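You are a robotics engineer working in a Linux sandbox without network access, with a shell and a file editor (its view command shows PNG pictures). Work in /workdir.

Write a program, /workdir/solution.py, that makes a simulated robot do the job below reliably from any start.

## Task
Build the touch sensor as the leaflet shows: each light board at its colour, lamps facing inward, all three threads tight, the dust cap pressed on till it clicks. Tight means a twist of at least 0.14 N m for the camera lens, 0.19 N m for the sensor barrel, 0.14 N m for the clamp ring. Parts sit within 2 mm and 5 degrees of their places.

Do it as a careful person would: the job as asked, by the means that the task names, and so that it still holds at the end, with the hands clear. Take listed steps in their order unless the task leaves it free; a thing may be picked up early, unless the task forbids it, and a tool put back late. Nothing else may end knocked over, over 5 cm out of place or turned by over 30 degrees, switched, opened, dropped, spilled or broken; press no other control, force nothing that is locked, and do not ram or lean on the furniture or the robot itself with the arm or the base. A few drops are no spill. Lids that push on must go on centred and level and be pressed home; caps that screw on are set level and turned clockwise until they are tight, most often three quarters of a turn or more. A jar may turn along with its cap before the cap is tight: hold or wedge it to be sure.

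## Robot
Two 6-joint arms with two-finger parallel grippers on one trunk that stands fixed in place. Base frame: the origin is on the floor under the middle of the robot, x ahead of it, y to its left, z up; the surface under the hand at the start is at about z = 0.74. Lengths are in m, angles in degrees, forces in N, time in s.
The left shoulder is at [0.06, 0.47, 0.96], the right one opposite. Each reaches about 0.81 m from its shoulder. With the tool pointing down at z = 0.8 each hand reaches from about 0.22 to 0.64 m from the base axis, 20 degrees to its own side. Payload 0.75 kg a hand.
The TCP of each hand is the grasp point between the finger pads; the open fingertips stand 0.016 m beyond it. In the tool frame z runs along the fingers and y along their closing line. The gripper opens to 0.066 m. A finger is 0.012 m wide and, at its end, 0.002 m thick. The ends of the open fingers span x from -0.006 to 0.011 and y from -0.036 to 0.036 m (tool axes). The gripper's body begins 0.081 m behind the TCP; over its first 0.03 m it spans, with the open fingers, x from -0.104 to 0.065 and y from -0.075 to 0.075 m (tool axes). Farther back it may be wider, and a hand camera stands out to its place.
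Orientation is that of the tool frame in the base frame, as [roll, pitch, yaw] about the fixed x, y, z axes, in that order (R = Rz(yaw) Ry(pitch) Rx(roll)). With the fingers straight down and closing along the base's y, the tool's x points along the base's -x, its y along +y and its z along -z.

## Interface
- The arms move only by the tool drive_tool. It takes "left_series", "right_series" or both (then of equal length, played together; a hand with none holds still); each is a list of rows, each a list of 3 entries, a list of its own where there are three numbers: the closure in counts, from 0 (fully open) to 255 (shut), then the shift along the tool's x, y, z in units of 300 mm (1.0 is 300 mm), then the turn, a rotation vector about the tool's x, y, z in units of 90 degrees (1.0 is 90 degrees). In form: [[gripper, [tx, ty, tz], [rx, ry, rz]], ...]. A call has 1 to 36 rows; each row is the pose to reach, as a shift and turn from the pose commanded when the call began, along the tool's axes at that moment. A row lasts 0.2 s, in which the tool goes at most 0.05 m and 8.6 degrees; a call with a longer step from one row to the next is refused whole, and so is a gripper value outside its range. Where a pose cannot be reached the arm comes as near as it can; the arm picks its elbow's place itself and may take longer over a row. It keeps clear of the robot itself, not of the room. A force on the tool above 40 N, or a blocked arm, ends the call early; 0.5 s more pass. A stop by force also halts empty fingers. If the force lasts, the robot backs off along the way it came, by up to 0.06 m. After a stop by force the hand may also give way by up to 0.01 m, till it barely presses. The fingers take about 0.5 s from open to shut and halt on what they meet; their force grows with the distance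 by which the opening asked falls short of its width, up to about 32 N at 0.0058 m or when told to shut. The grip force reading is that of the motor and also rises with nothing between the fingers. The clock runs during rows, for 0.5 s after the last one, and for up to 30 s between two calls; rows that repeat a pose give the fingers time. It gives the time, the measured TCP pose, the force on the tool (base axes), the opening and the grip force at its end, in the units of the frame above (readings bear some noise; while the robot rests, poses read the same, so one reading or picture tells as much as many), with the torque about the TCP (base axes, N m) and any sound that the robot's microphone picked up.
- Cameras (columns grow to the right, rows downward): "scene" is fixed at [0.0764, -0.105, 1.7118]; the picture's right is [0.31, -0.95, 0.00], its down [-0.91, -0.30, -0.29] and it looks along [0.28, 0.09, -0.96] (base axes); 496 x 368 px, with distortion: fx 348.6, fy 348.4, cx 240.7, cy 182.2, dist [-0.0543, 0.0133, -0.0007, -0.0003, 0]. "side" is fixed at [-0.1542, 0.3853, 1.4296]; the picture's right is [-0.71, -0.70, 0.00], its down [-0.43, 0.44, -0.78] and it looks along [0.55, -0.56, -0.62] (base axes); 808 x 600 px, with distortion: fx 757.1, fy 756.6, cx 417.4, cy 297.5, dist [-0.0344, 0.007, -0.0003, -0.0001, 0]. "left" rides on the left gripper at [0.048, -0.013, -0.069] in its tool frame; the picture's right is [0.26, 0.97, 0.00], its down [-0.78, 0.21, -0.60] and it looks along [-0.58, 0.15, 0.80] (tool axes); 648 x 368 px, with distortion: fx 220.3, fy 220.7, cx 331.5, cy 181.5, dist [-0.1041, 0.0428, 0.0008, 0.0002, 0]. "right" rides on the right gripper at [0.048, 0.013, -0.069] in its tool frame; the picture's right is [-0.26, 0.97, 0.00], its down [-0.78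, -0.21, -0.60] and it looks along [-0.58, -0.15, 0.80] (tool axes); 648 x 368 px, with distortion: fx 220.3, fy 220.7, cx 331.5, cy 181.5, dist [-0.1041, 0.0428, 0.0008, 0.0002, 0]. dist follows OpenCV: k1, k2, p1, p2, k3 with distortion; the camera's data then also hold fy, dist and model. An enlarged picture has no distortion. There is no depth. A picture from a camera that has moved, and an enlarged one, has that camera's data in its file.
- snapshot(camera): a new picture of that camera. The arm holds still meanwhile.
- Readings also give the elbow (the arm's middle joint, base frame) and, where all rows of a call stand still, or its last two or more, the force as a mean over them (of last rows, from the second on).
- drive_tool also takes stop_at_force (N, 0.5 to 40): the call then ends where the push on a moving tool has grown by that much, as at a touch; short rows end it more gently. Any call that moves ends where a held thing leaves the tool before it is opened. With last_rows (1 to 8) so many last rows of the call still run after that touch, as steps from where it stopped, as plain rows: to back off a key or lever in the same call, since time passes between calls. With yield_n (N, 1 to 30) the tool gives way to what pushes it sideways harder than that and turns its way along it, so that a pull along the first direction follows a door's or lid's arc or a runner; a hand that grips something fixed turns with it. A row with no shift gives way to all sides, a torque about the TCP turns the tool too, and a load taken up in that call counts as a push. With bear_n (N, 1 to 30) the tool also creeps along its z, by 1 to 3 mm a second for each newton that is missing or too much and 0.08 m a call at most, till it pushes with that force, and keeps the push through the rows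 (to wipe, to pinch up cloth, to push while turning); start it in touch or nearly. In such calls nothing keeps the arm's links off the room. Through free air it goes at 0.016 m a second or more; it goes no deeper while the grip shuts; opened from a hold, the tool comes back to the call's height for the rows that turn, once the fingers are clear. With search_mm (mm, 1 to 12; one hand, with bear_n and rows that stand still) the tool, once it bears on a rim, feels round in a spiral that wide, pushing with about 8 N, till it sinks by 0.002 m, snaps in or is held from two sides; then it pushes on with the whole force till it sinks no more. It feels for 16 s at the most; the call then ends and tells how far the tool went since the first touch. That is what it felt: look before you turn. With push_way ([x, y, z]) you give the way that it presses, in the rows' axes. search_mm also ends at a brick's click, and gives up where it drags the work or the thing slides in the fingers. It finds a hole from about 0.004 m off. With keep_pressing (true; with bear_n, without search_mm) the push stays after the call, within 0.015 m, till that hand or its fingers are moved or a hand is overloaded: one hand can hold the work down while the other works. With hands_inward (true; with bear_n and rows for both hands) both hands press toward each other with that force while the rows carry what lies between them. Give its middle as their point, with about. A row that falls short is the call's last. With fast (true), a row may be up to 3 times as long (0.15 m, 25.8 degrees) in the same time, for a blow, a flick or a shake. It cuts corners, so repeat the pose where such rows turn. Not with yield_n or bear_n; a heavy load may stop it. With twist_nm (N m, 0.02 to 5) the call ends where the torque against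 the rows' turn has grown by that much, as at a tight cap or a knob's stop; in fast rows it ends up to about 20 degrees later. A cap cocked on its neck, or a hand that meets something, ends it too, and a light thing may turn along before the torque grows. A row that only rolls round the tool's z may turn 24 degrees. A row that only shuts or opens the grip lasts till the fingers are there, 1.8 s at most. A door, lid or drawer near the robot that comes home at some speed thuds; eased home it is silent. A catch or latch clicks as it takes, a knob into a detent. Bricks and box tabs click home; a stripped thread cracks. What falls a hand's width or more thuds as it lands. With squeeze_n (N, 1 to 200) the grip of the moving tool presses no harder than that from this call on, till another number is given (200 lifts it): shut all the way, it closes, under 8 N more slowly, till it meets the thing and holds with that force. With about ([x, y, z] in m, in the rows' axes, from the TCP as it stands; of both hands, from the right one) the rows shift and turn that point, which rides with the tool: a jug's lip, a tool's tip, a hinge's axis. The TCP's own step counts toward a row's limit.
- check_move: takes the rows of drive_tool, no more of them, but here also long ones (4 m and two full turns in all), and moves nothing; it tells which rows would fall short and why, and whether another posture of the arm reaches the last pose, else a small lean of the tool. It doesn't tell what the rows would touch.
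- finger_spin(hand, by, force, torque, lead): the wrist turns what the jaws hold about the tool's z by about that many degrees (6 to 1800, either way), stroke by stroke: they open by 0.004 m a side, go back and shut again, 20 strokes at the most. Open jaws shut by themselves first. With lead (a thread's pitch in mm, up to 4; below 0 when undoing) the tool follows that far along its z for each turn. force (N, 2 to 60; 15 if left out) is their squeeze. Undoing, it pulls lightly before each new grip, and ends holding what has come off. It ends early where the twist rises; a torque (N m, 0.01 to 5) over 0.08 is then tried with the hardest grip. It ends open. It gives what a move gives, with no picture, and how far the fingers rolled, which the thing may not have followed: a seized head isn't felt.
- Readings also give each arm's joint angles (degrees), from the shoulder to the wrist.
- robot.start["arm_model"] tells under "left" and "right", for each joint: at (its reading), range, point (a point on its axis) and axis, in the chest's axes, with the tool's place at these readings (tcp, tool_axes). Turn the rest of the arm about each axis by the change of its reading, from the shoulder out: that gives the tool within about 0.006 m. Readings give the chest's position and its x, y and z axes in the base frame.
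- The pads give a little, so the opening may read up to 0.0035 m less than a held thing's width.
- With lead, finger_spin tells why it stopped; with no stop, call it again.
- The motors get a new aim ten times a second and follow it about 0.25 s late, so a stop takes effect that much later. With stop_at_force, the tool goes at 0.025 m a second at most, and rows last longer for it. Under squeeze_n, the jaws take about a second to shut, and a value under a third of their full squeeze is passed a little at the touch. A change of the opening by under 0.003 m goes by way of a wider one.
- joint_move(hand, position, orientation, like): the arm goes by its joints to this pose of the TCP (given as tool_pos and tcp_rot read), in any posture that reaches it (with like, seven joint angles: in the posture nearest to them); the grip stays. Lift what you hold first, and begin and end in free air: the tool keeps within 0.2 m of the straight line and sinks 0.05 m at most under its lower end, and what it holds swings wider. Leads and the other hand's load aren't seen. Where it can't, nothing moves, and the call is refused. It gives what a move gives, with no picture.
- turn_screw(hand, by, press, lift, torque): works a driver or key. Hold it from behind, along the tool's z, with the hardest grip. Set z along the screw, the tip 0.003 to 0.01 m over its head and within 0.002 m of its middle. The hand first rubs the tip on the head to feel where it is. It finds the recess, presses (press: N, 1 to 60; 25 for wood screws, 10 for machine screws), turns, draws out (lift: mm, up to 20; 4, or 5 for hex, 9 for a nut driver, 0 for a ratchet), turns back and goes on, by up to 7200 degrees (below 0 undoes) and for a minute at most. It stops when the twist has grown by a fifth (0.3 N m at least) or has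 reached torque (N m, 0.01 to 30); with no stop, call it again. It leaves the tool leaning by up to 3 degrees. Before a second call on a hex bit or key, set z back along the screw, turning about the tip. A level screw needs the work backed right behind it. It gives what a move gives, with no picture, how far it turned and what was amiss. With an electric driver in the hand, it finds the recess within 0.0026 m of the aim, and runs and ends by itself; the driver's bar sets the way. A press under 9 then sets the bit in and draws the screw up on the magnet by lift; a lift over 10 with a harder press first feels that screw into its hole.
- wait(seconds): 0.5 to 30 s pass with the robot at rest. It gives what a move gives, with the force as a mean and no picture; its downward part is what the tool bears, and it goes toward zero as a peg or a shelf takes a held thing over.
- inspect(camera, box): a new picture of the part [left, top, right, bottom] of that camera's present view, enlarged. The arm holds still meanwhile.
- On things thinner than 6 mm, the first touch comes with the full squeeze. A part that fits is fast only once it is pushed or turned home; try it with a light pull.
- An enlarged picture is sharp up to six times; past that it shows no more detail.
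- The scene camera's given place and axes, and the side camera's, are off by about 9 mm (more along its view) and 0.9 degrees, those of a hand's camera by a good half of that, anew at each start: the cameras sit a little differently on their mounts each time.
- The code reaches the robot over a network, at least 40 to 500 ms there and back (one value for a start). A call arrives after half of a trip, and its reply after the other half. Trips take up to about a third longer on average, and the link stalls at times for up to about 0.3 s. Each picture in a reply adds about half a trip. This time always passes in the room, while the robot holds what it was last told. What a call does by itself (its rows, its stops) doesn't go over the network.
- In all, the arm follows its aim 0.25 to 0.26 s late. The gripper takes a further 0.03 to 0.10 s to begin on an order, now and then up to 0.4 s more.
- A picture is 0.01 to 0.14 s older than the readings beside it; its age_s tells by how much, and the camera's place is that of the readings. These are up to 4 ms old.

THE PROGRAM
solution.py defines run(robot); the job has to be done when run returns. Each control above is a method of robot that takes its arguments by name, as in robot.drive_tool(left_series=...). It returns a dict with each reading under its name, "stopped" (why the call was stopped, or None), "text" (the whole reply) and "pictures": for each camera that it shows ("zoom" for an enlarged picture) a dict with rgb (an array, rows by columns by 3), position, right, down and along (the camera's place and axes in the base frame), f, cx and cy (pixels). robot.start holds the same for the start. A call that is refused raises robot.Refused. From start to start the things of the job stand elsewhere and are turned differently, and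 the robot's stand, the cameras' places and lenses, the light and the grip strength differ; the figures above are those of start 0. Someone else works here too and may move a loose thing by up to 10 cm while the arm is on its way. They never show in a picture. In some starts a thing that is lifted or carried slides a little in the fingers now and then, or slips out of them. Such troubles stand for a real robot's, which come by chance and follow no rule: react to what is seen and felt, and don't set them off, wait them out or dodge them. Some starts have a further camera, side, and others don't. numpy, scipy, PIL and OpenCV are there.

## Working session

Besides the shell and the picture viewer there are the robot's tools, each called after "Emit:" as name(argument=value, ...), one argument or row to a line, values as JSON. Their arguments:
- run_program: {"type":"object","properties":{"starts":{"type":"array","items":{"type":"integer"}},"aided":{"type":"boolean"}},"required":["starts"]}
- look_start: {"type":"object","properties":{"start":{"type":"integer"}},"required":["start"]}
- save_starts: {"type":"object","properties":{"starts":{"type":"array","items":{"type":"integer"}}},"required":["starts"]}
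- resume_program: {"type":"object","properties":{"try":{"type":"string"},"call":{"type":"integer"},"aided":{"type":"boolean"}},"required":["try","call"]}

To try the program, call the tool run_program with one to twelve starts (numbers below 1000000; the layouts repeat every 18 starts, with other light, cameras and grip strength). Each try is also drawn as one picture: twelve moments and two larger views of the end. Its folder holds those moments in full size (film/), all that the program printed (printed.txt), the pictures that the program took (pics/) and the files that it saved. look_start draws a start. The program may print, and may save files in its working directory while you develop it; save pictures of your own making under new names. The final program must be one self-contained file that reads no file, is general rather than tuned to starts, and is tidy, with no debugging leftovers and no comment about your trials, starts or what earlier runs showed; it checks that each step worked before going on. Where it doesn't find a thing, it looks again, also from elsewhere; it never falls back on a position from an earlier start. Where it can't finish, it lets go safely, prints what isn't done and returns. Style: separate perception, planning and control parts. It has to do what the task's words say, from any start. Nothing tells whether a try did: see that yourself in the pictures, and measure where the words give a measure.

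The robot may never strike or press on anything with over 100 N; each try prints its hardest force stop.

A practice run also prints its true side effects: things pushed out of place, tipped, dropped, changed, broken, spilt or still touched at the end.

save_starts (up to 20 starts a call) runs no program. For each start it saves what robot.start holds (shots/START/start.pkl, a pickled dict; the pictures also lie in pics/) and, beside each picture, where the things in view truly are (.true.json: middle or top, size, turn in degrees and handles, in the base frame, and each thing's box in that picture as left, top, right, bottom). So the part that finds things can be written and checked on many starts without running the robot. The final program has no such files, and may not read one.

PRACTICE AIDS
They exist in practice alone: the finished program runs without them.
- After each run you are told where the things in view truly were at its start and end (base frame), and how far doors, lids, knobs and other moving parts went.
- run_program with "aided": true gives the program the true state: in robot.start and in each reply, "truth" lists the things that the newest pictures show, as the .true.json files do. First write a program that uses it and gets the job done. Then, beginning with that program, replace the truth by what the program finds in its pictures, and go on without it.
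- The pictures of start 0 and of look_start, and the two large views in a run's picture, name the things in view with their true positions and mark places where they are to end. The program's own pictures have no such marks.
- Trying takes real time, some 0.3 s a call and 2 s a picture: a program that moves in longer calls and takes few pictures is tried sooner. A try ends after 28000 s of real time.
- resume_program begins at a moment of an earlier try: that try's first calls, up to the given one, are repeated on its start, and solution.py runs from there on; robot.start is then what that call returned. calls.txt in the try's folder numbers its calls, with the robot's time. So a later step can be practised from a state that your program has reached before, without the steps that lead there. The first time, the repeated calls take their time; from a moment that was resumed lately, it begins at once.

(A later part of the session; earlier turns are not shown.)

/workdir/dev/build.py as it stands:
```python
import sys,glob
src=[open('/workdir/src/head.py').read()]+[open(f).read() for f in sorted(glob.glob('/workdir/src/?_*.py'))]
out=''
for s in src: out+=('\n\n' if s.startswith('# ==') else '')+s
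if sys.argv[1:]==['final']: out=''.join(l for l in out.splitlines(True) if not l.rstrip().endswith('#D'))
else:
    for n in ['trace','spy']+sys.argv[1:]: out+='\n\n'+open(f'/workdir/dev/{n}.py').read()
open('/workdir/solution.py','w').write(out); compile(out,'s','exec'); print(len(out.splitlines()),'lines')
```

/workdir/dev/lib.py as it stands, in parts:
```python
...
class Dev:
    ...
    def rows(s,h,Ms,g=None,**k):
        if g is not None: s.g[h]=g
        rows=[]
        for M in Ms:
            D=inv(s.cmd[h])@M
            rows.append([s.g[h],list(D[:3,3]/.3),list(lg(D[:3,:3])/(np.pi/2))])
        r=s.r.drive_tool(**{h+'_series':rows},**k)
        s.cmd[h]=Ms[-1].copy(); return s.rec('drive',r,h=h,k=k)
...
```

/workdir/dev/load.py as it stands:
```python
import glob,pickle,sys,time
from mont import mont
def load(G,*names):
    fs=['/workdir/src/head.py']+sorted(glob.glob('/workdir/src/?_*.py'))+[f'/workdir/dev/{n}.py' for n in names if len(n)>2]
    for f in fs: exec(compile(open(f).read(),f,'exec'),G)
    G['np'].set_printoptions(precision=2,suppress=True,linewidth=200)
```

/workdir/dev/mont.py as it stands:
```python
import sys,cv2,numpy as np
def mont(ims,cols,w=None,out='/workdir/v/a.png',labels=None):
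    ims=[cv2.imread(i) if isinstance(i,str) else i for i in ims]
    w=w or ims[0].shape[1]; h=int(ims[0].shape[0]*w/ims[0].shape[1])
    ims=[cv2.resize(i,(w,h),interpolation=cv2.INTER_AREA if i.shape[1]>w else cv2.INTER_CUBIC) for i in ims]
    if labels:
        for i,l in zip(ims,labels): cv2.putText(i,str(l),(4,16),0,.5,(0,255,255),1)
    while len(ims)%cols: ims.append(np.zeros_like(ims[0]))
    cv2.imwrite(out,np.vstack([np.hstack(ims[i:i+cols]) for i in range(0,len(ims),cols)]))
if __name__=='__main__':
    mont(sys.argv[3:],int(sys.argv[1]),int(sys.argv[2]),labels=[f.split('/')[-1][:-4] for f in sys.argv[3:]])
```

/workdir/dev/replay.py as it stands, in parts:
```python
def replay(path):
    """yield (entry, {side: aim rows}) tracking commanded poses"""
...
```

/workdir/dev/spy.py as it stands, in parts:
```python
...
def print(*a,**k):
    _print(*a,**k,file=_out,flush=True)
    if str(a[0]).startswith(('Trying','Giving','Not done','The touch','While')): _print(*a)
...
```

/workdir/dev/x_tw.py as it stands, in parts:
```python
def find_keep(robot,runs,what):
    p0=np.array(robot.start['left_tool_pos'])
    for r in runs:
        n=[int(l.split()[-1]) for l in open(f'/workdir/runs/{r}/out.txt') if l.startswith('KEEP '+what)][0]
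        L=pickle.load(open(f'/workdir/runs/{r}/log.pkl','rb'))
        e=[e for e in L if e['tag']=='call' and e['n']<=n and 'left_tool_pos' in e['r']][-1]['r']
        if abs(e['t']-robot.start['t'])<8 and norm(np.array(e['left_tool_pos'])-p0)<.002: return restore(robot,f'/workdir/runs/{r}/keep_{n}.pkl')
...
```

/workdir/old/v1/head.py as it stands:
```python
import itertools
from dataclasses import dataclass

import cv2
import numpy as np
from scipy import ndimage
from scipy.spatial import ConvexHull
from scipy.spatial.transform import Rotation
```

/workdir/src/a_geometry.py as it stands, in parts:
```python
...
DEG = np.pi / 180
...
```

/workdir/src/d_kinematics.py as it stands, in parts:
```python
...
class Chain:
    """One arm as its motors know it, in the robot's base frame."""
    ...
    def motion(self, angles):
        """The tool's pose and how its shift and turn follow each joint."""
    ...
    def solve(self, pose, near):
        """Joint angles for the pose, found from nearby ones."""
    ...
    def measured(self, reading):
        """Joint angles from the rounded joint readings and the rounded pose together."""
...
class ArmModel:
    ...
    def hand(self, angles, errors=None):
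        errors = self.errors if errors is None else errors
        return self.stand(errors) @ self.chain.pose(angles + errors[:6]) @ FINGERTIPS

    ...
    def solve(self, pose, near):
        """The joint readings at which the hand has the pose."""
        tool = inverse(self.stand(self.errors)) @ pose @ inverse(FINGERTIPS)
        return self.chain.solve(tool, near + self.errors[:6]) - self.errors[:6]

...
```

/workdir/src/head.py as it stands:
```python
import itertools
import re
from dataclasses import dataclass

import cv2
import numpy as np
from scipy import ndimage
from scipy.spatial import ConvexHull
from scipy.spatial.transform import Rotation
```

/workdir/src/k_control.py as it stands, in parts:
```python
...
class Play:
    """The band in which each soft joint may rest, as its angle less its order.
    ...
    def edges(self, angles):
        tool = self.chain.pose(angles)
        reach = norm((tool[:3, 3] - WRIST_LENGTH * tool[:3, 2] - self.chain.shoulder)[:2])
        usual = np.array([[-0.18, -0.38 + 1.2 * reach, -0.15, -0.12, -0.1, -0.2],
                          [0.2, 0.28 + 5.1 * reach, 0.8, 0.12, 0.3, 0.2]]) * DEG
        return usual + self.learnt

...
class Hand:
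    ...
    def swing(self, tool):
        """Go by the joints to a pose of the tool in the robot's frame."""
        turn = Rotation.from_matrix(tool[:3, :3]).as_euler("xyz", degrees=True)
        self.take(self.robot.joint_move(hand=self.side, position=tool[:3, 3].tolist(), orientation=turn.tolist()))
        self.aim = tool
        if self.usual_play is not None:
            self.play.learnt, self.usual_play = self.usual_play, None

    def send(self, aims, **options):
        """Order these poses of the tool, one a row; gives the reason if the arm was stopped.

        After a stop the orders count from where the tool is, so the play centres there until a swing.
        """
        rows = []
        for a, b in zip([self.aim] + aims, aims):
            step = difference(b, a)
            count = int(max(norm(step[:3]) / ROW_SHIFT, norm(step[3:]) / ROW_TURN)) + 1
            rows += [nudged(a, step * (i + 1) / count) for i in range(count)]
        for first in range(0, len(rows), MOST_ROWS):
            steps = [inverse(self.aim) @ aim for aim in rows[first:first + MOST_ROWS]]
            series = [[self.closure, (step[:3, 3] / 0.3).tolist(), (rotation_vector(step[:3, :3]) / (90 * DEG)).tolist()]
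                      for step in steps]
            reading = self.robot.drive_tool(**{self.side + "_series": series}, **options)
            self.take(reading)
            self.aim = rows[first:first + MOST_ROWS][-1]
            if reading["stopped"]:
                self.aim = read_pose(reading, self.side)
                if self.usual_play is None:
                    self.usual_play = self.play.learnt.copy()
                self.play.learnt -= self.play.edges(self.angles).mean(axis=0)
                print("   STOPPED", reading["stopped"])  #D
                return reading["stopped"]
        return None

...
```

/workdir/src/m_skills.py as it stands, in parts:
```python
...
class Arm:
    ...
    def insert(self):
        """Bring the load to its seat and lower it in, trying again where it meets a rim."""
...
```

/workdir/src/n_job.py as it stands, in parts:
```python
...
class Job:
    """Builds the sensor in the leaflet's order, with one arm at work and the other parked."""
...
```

View /workdir/v/a.png

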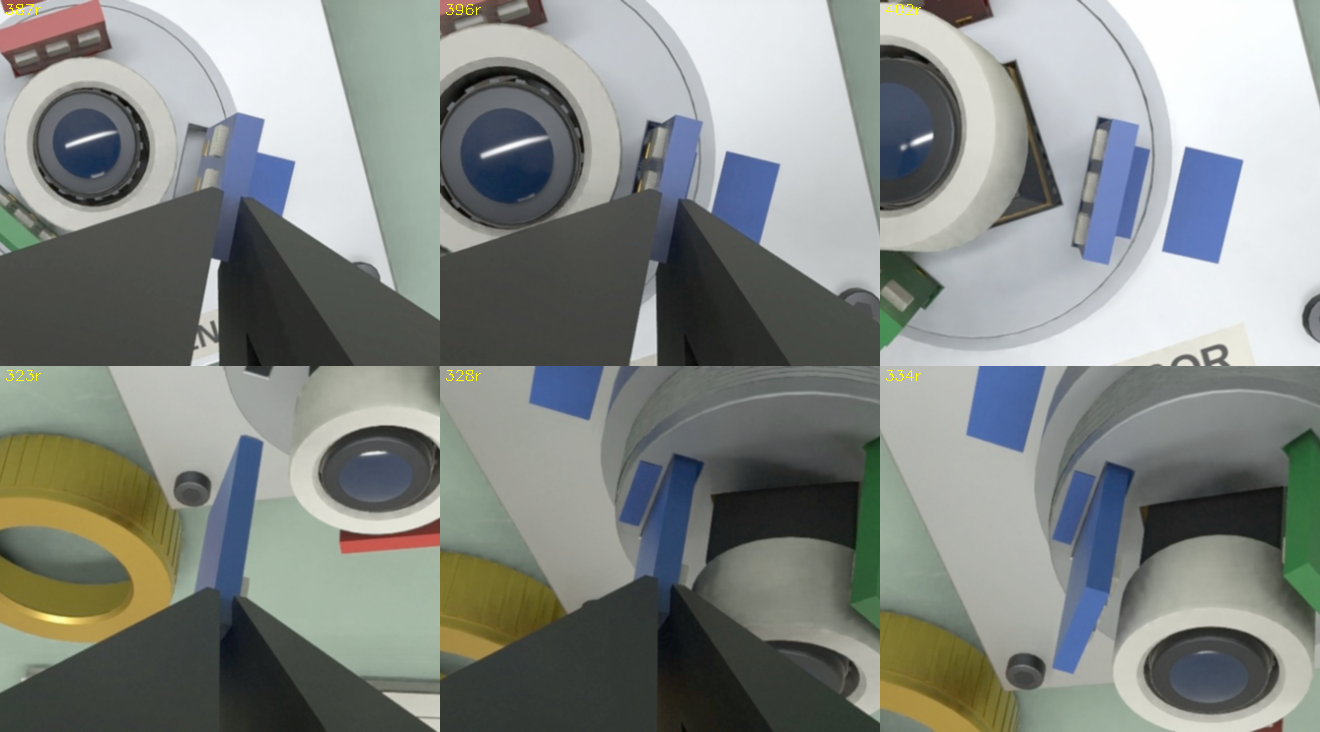

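```bash
cd /workdir; ls v | head -60 | tr '\n' ' '; ls pics shots | head -30 | tr '\n' ' '; python3 - <<'EOF'
import json,glob
for f in sorted(glob.glob('/workdir/shots/0/pics/*.true.json'))[:4]:
    for t in json.load(open(f)) if isinstance(json.load(open(f)),list) else json.load(open(f)).get('things',[]):
        if 'leaflet' in t['name']: print(f,t)
EOF
```

```text
a.png b.png scenes_a.png scenes_b.png pics:  shots: 0 1 10 11 12 13 14 15 16 17 2 3 4 5 6 7 8 9 /workdir/shots/0/pics/000_left.true.json {'name': 'sensor leaflet', 'centre': [0.76, -0.06, 0.873], 'size': [0.42, 0.193, 0.265], 'yaw': -81.0, 'tilt': 0, 'foot_top_z': [0.74, 1.005], 'box': [67, 200, 298, 378]}
/workdir/shots/0/pics/000_right.true.json {'name': 'sensor leaflet', 'centre': [0.76, -0.06, 0.873], 'size': [0.42, 0.193, 0.265], 'yaw': -81.0, 'tilt': 0, 'foot_top_z': [0.74, 1.005], 'box': [302, 210, 584, 429]}
/workdir/shots/0/pics/000_scene.true.json {'name': 'sensor leaflet', 'centre': [0.76, -0.06, 0.873], 'size': [0.42, 0.193, 0.265], 'yaw': -81.0, 'tilt': 0, 'foot_top_z': [0.74, 1.005], 'box': [225, -13, 396, 108]}
/workdir/shots/0/pics/000_side.true.json {'name': 'sensor leaflet', 'centre': [0.76, -0.06, 0.873], 'size': [0.42, 0.193, 0.265], 'yaw': -81.0, 'tilt': 0, 'foot_top_z': [0.74, 1.005], 'box': [5, 48, 339, 360]}
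```

```bash
cd /workdir; cat > dev/x_leaf.py <<'EOF'
def go(robot):
    job=Job(robot)
    for arm in job.arms.values(): arm.hand.swing(arm.parking)
    r=robot.inspect(camera='side',box=[5,48,339,360]); cv2.imwrite('leaf.png',r['pictures']['zoom']['rgb'][...,::-1])
EOF
python3 dev/build.py x_leaf
```

```text
2160 lines
```

Emit:
run_program(
  starts=[0],
  aided=true,
)

```text
start 0: the program ran to its end; ended at 5 s after 3 calls; force stops 0; side effects: none; picture: runs/039_start0/film.png
truly, at the start (base frame, m): camera module middle [0.388, 0.206, 0.751], turned 84.0 degrees; diffuser ring middle [0.431, -0.028, 0.746], turned 125.0 degrees; red light board middle [0.392, 0.052, 0.76], turned -90.0 degrees; green light board middle [0.392, 0.148, 0.76], turned -90.0 degrees; blue light board middle [0.392, 0.1, 0.76], turned -90.0 degrees; clear window middle [0.569, -0.029, 0.746], turned 2.0 degrees; gel dome middle [0.313, -0.251, 0.749], turned 27.0 degrees; camera lens middle [0.381, -0.262, 0.746], turned -161.0 degrees; sensor barrel middle [0.461, 0.134, 0.761], turned 140.0 degrees; clamp ring middle [0.415, -0.098, 0.749], turned -83.0 degrees; dust cap middle [0.462, -0.182, 0.749], turned 97.0 degrees; tennis ball middle [0.573, 0.205, 0.777], turned -90.0 degrees; orange lead middle [0.396, 0.35, 0.743]; orange plug middle [0.494, 0.308, 0.746], turned -90.0 degrees; sensor leaflet middle [0.76, -0.06, 0.873], turned -81.0 degrees; white cloth tray middle [0.558, -0.475, 0.757], turned -90.0 degrees
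truly, at the end (base frame, m): camera module middle [0.388, 0.206, 0.751], turned 84.0 degrees; diffuser ring middle [0.431, -0.028, 0.746], turned 125.0 degrees; red light board middle [0.392, 0.052, 0.76], turned -90.0 degrees; green light board middle [0.392, 0.148, 0.76], turned -90.0 degrees; blue light board middle [0.392, 0.1, 0.76], turned -90.0 degrees; clear window middle [0.569, -0.029, 0.746], turned 2.0 degrees; gel dome middle [0.313, -0.251, 0.749], turned 27.0 degrees; camera lens middle [0.381, -0.262, 0.746], turned -161.0 degrees; sensor barrel middle [0.461, 0.134, 0.761], turned 140.0 degrees; clamp ring middle [0.415, -0.098, 0.749], turned -83.0 degrees; dust cap middle [0.462, -0.182, 0.749], turned 97.0 degrees; green lead middle [0.396, 0.493, 0.743]; white plug middle [0.494, 0.595, 0.746], turned -90.0 degrees; green plug middle [0.495, 0.535, 0.747], turned -90.0 degrees; green plug middle [0.495, 0.451, 0.747], turned -90.0 degrees; orange lead middle [0.396, 0.35, 0.743]
real 6 s, cpu 1 s, sim 5 s, 3 calls
```

View /workdir/runs/039_start0/leaf.png

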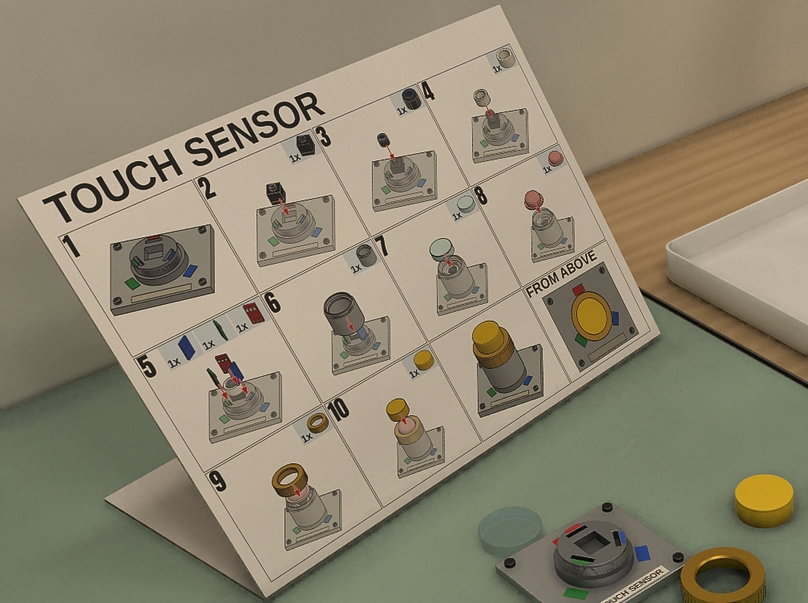

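```bash
cd /workdir; grep -h "INSPECT .* board" runs/03*/out.txt | python3 -c "
import sys,re,numpy as np
D={}
for l in sys.stdin:
    m=re.findall(r'\[([^\]]*)\]',l)
    if 'TRUTH' not in l: continue
    p=np.array(m[0].split(),float); r=np.array(m[1].split(),float); D.setdefault(int(l.split()[-1]),[]).append((p[0]+29*np.sin(np.radians(r[1])),r[1]))
for k in sorted(D): print(k,'top',' '.join('%.1f'%a for a,b in sorted(D[k])),'| tilt',' '.join('%.1f'%b for a,b in sorted(D[k])))
"; grep -n -A3 "red light board 0.*" runs/033_start4/out.txt | grep -B1 -A2 "5\.6" | cut -c1-140;  grep -B1 "INSPECT.*4\.[56]" runs/031*/out.txt | cut -c1-170
```

```text
0 top -2.3 -1.2 -0.9 -0.8 -0.8 -0.8 -0.7 -0.7 -0.6 -0.6 -0.4 -0.4 -0.4 -0.3 -0.2 -0.0 0.0 0.1 0.1 0.1 0.2 0.2 0.2 0.2 0.2 0.3 0.3 0.3 0.3 0.3 0.3 0.4 0.4 0.4 0.4 0.4 0.4 0.5 0.5 0.5 0.5 0.5 0.5 0.6 0.6 0.6 0.6 0.7 0.7 0.8 0.8 0.9 0.9 1.3 | tilt -5.6 -0.9 -0.6 -0.6 -0.6 -0.7 -1.0 -0.7 -0.7 -0.5 0.0 -0.5 -0.3 -0.5 0.1 -0.0 0.8 0.1 0.1 0.2 0.3 -4.6 0.2 0.4 0.4 0.1 0.3 1.5 0.2 0.4 0.4 0.3 0.5 0.5 0.5 0.7 0.6 0.5 0.5 0.7 0.7 0.6 0.8 0.7 0.2 0.8 1.0 0.7 0.7 0.9 0.8 1.1 1.2 0.8
2 top -1.2 -0.5 | tilt -2.3 -1.1
3 top -0.8 | tilt -2.6
4 top -1.6 -1.6 -1.2 -1.1 -0.7 | tilt -3.2 -3.0 -2.7 -2.1 -1.5
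5 top -1.7 | tilt -2.9
6 top -2.7 -2.5 -2.0 -2.0 | tilt -5.8 -6.5 -4.6 -4.9
7 top -2.2 2.4 3.0 | tilt -5.3 6.4 6.7
--
238:   see#537 red light board 0.81 22 [0.5 0.2 0.9][ 0.8 -5.6 -0.8]
239-  INSPECT red light board [0.5 0.2 0.9][ 0.8 -5.6 -0.8] TRUTH [565.   0.] z [18. 47.] yaw -91.0 tilt 0
240-  travel#538 left [ 0.3  1.9 -1.3][ 0.3  0.3 -0. ] [ 33.6  52.7  53.9  19.5  59.7 -59.2]
241-   see#539 base 0.70 372 [-0.2 -0.2 -0. ][-0.1 -0.1  0. ]
runs/031_start8/out.txt-   see#714 blue light board 0.78 90 [-1.1 -2.2  0.9][-3.9  2.5  0.9]
runs/031_start8/out.txt:  INSPECT blue light board [2.5 0.2 0.9][-0.2 -4.6  0.9] TRUTH [490. -15.] z [18. 47.] yaw 151.0 tilt 0
```

```bash
cd /workdir; for r in runs/033*; do sed -n '/^PLACE sensor/,/^SCREW/p' $r/out.txt | grep -E "sunk|entered" | head -4 | sed 's/#[0-9]*//; s/\]\[.*//' | tr -d '\n' | tr -s ' '; echo; done; cat runs/03[3-7]*/out.txt | python3 -c "
import sys,re,numpy as np
D={}
for l in sys.stdin:
    if l.startswith('PLACE'): p=' '.join(l.split()[1:3])
    if 'entered' in l:
        r=np.array(re.findall(r'\[([^\]]*)\]',l)[1].split(),float); D.setdefault(p,[]).append(np.hypot(r[0],r[1]))
for k in D: print(k,np.sort(D[k]).round(1))
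"; cat src/a_geometry.py | grep -E "^def |^class |    def |^[A-Z_]+ =" | tr '\n' ';' | cut -c1-1500
```

```text
 sunk to 43.6 [-1.5 2.1 38.5 sunk to 30.2 [-0.7 1.3 27.4 sunk to 20.5 [-0.5 0.5 19. entered [-0.3 0.4 -0.3
 sunk to 43.3 [-0.1 -0.4 41.7 sunk to 30.2 [ 0.1 -1.3 28.5 entered [-0.1 -0.1 -0. 
 sunk to 43.8 [-1. 1.1 41.5 sunk to 30.2 [-2. 1.9 27.3 entered [-0.1 0. -0.1
 sunk to 43.6 [-2. 2.3 38.8 sunk to 30.2 [-0.9 0.9 27.7 entered [-0. 0.1 -0.3

 sunk to 43.2 [-2.1 1.3 38.8 sunk to 30.2 [-1.8 0.7 27.4 entered [-0.1 -0. -0.3
 sunk to 43.2 [-2.9 0.7 40.3 sunk to 30.2 [-0.9 4.5 26.6 entered [-0.1 0.4 -0.1
 sunk to 43.7 [-0.7 0.9 41.5 sunk to 30.2 [-1.5 -1. 27.5 sunk to 20.5 [-0.1 -0.2 18.8 entered [-0.1 0. -0.3
camera module [0.1 0.1 0.2 0.2 0.2 0.4 0.5 0.9]
camera lens [0.2 0.2 0.2 0.9 1.5 2.1 2.8 3.4]
diffuser ring [0.1 0.2 0.2 0.2 0.2 1.4 3.8]
red light [0.2 0.5 0.5 0.6 0.7 1.4 1.8]
green light [0.5 0.6 0.8 1.4 1.9 2.7 3.3]
blue light [0.6 0.8 0.9 1.3 1.7 2.1 2.5 4.7 6.6]
sensor barrel [0.1 0.1 0.1 0.1 0.1 0.1 0.1]
clear window [ 0.2  0.2  0.2  0.2  0.2  0.3  0.4  0.5  1.8  8.1 11.8]
gel dome [ 0.2  0.3  0.3  0.5  0.6  0.6  0.8 10.1]
clamp ring [0.1 0.1 0.1 0.1 0.1 0.1 0.2 0.3]
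dust cap [0.1 0.2 0.2 0.3 0.3 0.3 0.3]
MM = 0.001;DEG = np.pi / 180;UP = np.array([0.0, 0.0, 1.0]);def rotation(vector):;def rotation_vector(matrix):;def frame(position=(0, 0, 0), axes=None):;def yawed(angle, position=(0, 0, 0)):;def inverse(pose):;def apply(pose, points):;def shifted(pose, shift):;def nudged(pose, step):;def difference(pose, origin):;def norm(vector):;def unit(vector):;def wrapped(angle, period=2 * np.pi):;def heading(vector):;def level(angle):;def tilt_of(pose):;def turn_between(a, b):;def leaning(azimuth, lean):;def spread(shift, turn, axes=np.eye(3)):;def between(a, b, share):;class Estimate:;    def within(self, outer):;    def loosened(self, shift, turn):;    def position(self):;    def doubt(self):;class Block:;    def distance(self, points):;    def corners(self, margin):;    def within(self, outer):;
```

```bash
cd /workdir; cat > /tmp/ex.py <<'EOF'
import sys; sys.path.insert(0,'/workdir/dev')
from load import *
load(globals(),'replay')
OUT={}
for r in sorted(glob.glob('/workdir/runs/033*'))+sorted(glob.glob('/workdir/runs/038*')):
    s0,E=replay(r+'/log.pkl')
    for side in('left','right'):
        K=Chain(s0,side); P=Play(K); prev=K.measured(s0); rows=[]; stopped=False
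        for e in E:
            if e['tag']!='call' or e['name'] not in('drive_tool','joint_move'): continue
            q=K.measured(e['r'])
            if e['r'].get('stopped'): break
            R=e['rows'].get(side)
            if R is not None and len(R)>=4 and len(R)<36:
                o=[K.solve(R[-1],q)]
                for a in R[-2::-1][:3]: o.append(K.solve(a,o[-1]))
                T,J=K.motion(q); lo,hi=P.edges(q)
                rows.append(dict(n=e['n'],q=q,dq=q-prev,lag=q-o[0],d1=o[0]-o[1],d2=o[0]-o[2],lo=lo,hi=hi,J=J[:3],N=len(R),cl=e['args'][side+'_series'][-1][0],z=T[2,3]))
            prev=q
        OUT[r[-10:],side]=rows
pickle.dump(OUT,open('/tmp/lags.pkl','wb')); print({k:len(v) for k,v in OUT.items()})
EOF
python3 /tmp/ex.py; cat > /tmp/ey.py <<'EOF'
import pickle,numpy as np
np.set_printoptions(precision=2,suppress=True,linewidth=200); DEG=np.pi/180
O=pickle.load(open('/tmp/lags.pkl','rb'))
for j in (1,2,4):
  print('joint',j)
  for k,R in O.items():
    if len(R)<60: continue
    s=''
    for sg,edge in((1,'lo'),(-1,'hi')):
      for a,b in((0.01,.06),(.06,.2),(.2,9)):
        v=[(r['lag'][j]-r[edge][j])/DEG for r in R if sg*r['dq'][j]>.4*DEG and a<sg*r['d2'][j]/DEG<b and abs(r['lag'][j]-r[edge][j])<1.5*DEG]
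        s+=' %5.2f/%.2f(%2d)'%(np.median(v),np.std(v),len(v)) if len(v)>2 else ' '*15
      s+=' |'
    print(k[0][-7:],k[1][0],s)
EOF
python3 /tmp/ey.py
```

```text
{('033_start0', 'left'): 56, ('033_start0', 'right'): 331, ('033_start1', 'left'): 44, ('033_start1', 'right'): 182, ('33_start14', 'left'): 210, ('33_start14', 'right'): 29, ('033_start2', 'left'): 172, ('033_start2', 'right'): 145, ('033_start3', 'left'): 265, ('033_start3', 'right'): 9, ('033_start4', 'left'): 215, ('033_start4', 'right'): 9, ('033_start6', 'left'): 243, ('033_start6', 'right'): 50, ('033_start8', 'left'): 116, ('033_start8', 'right'): 183, ('038_start0', 'left'): 182, ('038_start0', 'right'): 9, ('38_start14', 'left'): 166, ('38_start14', 'right'): 10, ('038_start6', 'left'): 204, ('038_start6', 'right'): 10}
joint 1
_start0 r   0.25/0.17( 3)  0.26/0.15(10)  0.13/0.19(119) | -0.21/0.13( 3) -0.06/0.15( 6)  0.00/0.11(74) |
_start1 r   0.20/0.12( 6)  0.06/0.11(10)  0.10/0.16(40) | -0.26/0.09( 4) -0.27/0.12( 6) -0.11/0.17(22) |
start14 l                  0.19/0.17(17)  0.19/0.16(60) |                -0.26/0.14(10) -0.14/0.17(32) |
_start2 l                  0.13/0.17(13)  0.04/0.13(49) |                 0.06/0.16( 8)  0.09/0.17(31) |
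_start2 r                  0.15/0.15( 6)  0.03/0.17(40) |                -0.25/0.16( 6) -0.10/0.13(23) |
_start3 l                  0.40/0.13( 3) -0.06/0.18(115) |                -0.29/0.21( 4) -0.05/0.12(88) |
_start4 l                  0.45/0.31( 5)  0.10/0.20(84) |                                0.09/0.18(19) |
_start6 l                  0.12/0.10(11)  0.00/0.20(91) |                -0.08/0.13( 6) -0.02/0.19(32) |
_start8 l                  0.24/0.13( 9)  0.22/0.16(40) |                -0.13/0.10( 6) -0.11/0.19(16) |
_start8 r                  0.33/0.14( 8)  0.19/0.21(61) |                -0.10/0.13(15) -0.14/0.18(24) |
_start0 l                  0.14/0.11(10)  0.17/0.11(43) |                -0.17/0.11( 4) -0.02/0.10(34) |
start14 l   0.32/0.04( 5)  0.22/0.13( 9)  0.15/0.12(39) |                -0.39/0.22( 9) -0.21/0.13(27) |
_start6 l                  0.09/0.16( 9)  0.05/0.20(45) | -0.43/0.06( 4) -0.21/0.15(10) -0.03/0.12(31) |
joint 2
_start0 r   0.29/0.06( 4)  0.10/0.29(23)  0.09/0.16(63) | -0.62/0.17( 4) -0.50/0.29(24) -0.06/0.34(98) |
_start1 r   0.39/0.19(17)  0.24/0.20(20)  0.20/0.22(20) | -0.34/0.13( 3) -0.27/0.19(34) -0.21/0.34(13) |
start14 l   0.18/0.17( 3)  0.23/0.31(12)  0.15/0.21(33) | -0.46/0.13( 4) -0.29/0.21(20) -0.22/0.28(36) |
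_start2 l   0.43/0.23( 6)  0.24/0.35(14)  0.03/0.26(23) |                -0.18/0.25(19)  0.08/0.28(29) |
_start2 r                  0.17/0.15(12)  0.07/0.24(23) |                -0.12/0.21(12)  0.13/0.36(25) |
_start3 l   0.70/0.43( 3)  0.46/0.25( 9)  0.26/0.24(83) |                -0.10/0.29(18)  0.17/0.34(103) |
_start4 l  -0.01/0.13( 3) -0.18/0.38(11)  0.12/0.20( 7) |                -0.34/0.22(11)  0.10/0.32(63) |
_start6 l   0.36/0.26(10)  0.16/0.17(10) -0.05/0.26(27) | -0.55/0.25( 4) -0.20/0.17(21)  0.10/0.34(64) |
_start8 l                  0.18/0.12( 5) -0.06/0.19(15) |                -0.41/0.27( 8) -0.06/0.44(26) |
_start8 r  -0.01/0.31( 5)  0.38/0.18( 7)  0.19/0.22(20) |                -0.34/0.21(15) -0.03/0.37(48) |
_start0 l   0.16/0.20( 9)  0.25/0.35( 7)  0.09/0.32(24) | -0.45/0.06( 3) -0.34/0.17(28) -0.18/0.25(12) |
start14 l                  0.27/0.25(25)  0.07/0.27(16) |                -0.27/0.22(40) -0.09/0.28(10) |
_start6 l   0.30/0.24(18)  0.29/0.13( 8)  0.07/0.32(21) | -0.22/0.07( 3) -0.14/0.25(31) -0.09/0.44(13) |
joint 4
_start0 r                  0.20/0.18( 5) -0.17/0.31(115) | -0.38/0.19( 3) -0.08/0.12( 9)  0.00/0.22(98) |
_start1 r   0.01/0.21(16)  0.02/0.10( 5)  0.04/0.24(27) | -0.24/0.18( 3) -0.38/0.16( 4) -0.13/0.21(48) |
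start14 l                  0.11/0.19( 7) -0.06/0.24(55) |                -0.08/0.16( 5) -0.08/0.26(62) |
_start2 l                                -0.11/0.31(50) |                -0.14/0.20( 7) -0.09/0.27(57) |
_start2 r                  0.26/0.22( 3) -0.14/0.25(37) |                -0.36/0.16( 3) -0.05/0.27(41) |
_start3 l                 -0.02/0.22( 3) -0.17/0.27(120) |                               -0.07/0.24(99) |
_start4 l                 -0.15/0.15( 3) -0.09/0.28(71) |                -0.05/0.13( 7)  0.04/0.37(29) |
_start6 l                  0.22/0.18( 7) -0.08/0.26(78) |                -0.15/0.27( 8)  0.10/0.25(59) |
_start8 l                  0.17/0.23( 3) -0.12/0.26(34) |                                0.08/0.22(30) |
_start8 r                  0.21/0.22( 6)  0.01/0.25(61) |                -0.20/0.14( 7)  0.03/0.28(44) |
_start0 l                  0.20/0.10( 7)  0.03/0.23(38) |                -0.25/0.34(10)  0.00/0.28(53) |
start14 l                  0.37/0.14( 3) -0.12/0.23(36) |                -0.44/0.27( 5) -0.16/0.22(53) |
_start6 l   0.42/0.09( 3)                -0.05/0.33(43) |                -0.14/0.23(13) -0.01/0.27(53) |
```

```bash
cd /workdir; cat > /tmp/ez.py <<'EOF'
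import pickle,re,numpy as np,gzip,glob
np.set_printoptions(precision=2,suppress=True,linewidth=200); DEG=np.pi/180
O=pickle.load(open('/tmp/lags.pkl','rb')); A=[]
for (r,side),R in O.items():
    f=glob.glob(f'/workdir/runs/*{r}/out.txt')[0]; S={}
    for l in open(f):
        m=re.match(r' +sunk#(\d+) to ([\d.]+) \[([^\]]*)\]',l)
        if m and float(m[2])>25: S[int(m[1])]=float(m[3].split()[2])-float(m[2])
    v=[np.r_[S[x['n']],np.where(x['dq']>0,x['lag']-x['lo'],x['lag']-x['hi'])[[1,2,4]]/DEG,x['dq'][[1,2,4]]/DEG,x['d2'][[1,2,4]]/DEG,x['J'][2,[1,2,4]]*17.45] for x in R if x['n'] in S]
    if len(v)>3: v=np.array(v); A.append(v); print(r,side[0],len(v),'dz %.1f/%.1f'%(v[:,0].mean(),v[:,0].std()),np.median(v[:,1:],0))
A=np.vstack(A)
for s in(1,-1):
    B=A[s*A[:,5]>.2]; print('elbow',s,len(B),B.mean(0)[:4],B.std(0)[:4])
B=A[abs(A[:,5])<.2]; print('elbow 0',len(B),B.mean(0)[:4],B.std(0)[:4])
EOF
python3 /tmp/ez.py
```

```text
033_start0 l 5 dz -2.8/1.2 [  0.3   -0.05   0.17   1.54  -0.06  -1.26   0.23   0.03  -0.23 -11.5   -6.53  -1.52]
033_start0 r 17 dz -1.1/1.0 [  0.2    0.01   0.01   0.81   0.4   -1.27   0.19   0.08  -0.25 -10.65  -6.09  -1.31]
033_start1 l 6 dz -1.1/1.2 [  0.12   0.15  -0.06   0.81   0.4   -1.14   0.2    0.03  -0.23 -11.76  -6.92  -2.13]
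033_start1 r 13 dz -1.2/0.9 [ 0.07  0.06 -0.1   0.99  0.53 -1.34  0.21  0.09 -0.29 -9.34 -4.98 -0.08]
33_start14 l 17 dz -1.7/1.0 [ 0.22 -0.09 -0.08  1.04  0.23 -0.81  0.2   0.09 -0.28 -9.96 -5.39 -0.54]
033_start2 l 16 dz -1.5/1.6 [  0.01   0.02  -0.13   1.14   0.38  -1.21   0.2    0.07  -0.25 -10.64  -6.07  -1.25]
033_start2 r 8 dz -1.3/0.6 [  0.12  -0.04  -0.1    0.42   0.44  -1.09   0.2    0.08  -0.31 -10.61  -6.2   -1.42]
033_start4 l 11 dz -1.6/2.2 [  0.32  -0.08  -0.03   0.75   0.5   -1.07   0.2    0.02  -0.22 -11.72  -6.68  -1.49]
033_start6 l 14 dz -1.8/1.7 [  0.13   0.06   0.26   1.13   0.38  -1.51   0.19   0.05  -0.21 -11.25  -6.45  -1.5 ]
033_start6 r 5 dz -0.8/1.1 [  0.03   0.15  -0.09   1.15   0.05  -0.71   0.22   0.03  -0.17 -12.33  -7.34  -1.93]
033_start8 l 9 dz -2.3/1.8 [  0.24  -0.43   0.12   1.25  -0.06  -0.62   0.19   0.07  -0.21 -11.04  -6.19  -1.24]
033_start8 r 9 dz -1.2/1.6 [  0.2    0.05  -0.14   0.6    0.48  -1.12   0.2    0.05  -0.25 -11.12  -6.52  -1.56]
038_start0 l 16 dz -3.0/1.1 [  0.16  -0.14   0.16   1.83  -3.03   3.2    0.19   0.19  -0.24 -11.4   -6.57  -1.64]
38_start14 l 15 dz -3.1/0.6 [ 0.11 -0.42 -0.03  1.58 -1.95  1.12  0.22  0.73 -0.62 -9.76 -5.28 -0.49]
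038_start6 l 19 dz -2.6/1.1 [ -0.03   0.08   0.05   1.39  -1.83   1.52   0.21   0.59  -0.64 -10.88  -6.18  -1.36]
elbow 1 88 [-1.76 -0.41  0.22 -0.07] [1.38 1.17 0.27 0.3 ]
elbow -1 67 [-2.24  0.12 -0.47  0.13] [1.59 0.17 0.32 0.26]
elbow 0 25 [-1.4   0.15 -0.14 -0.07] [1.26 0.13 0.55 0.25]
```

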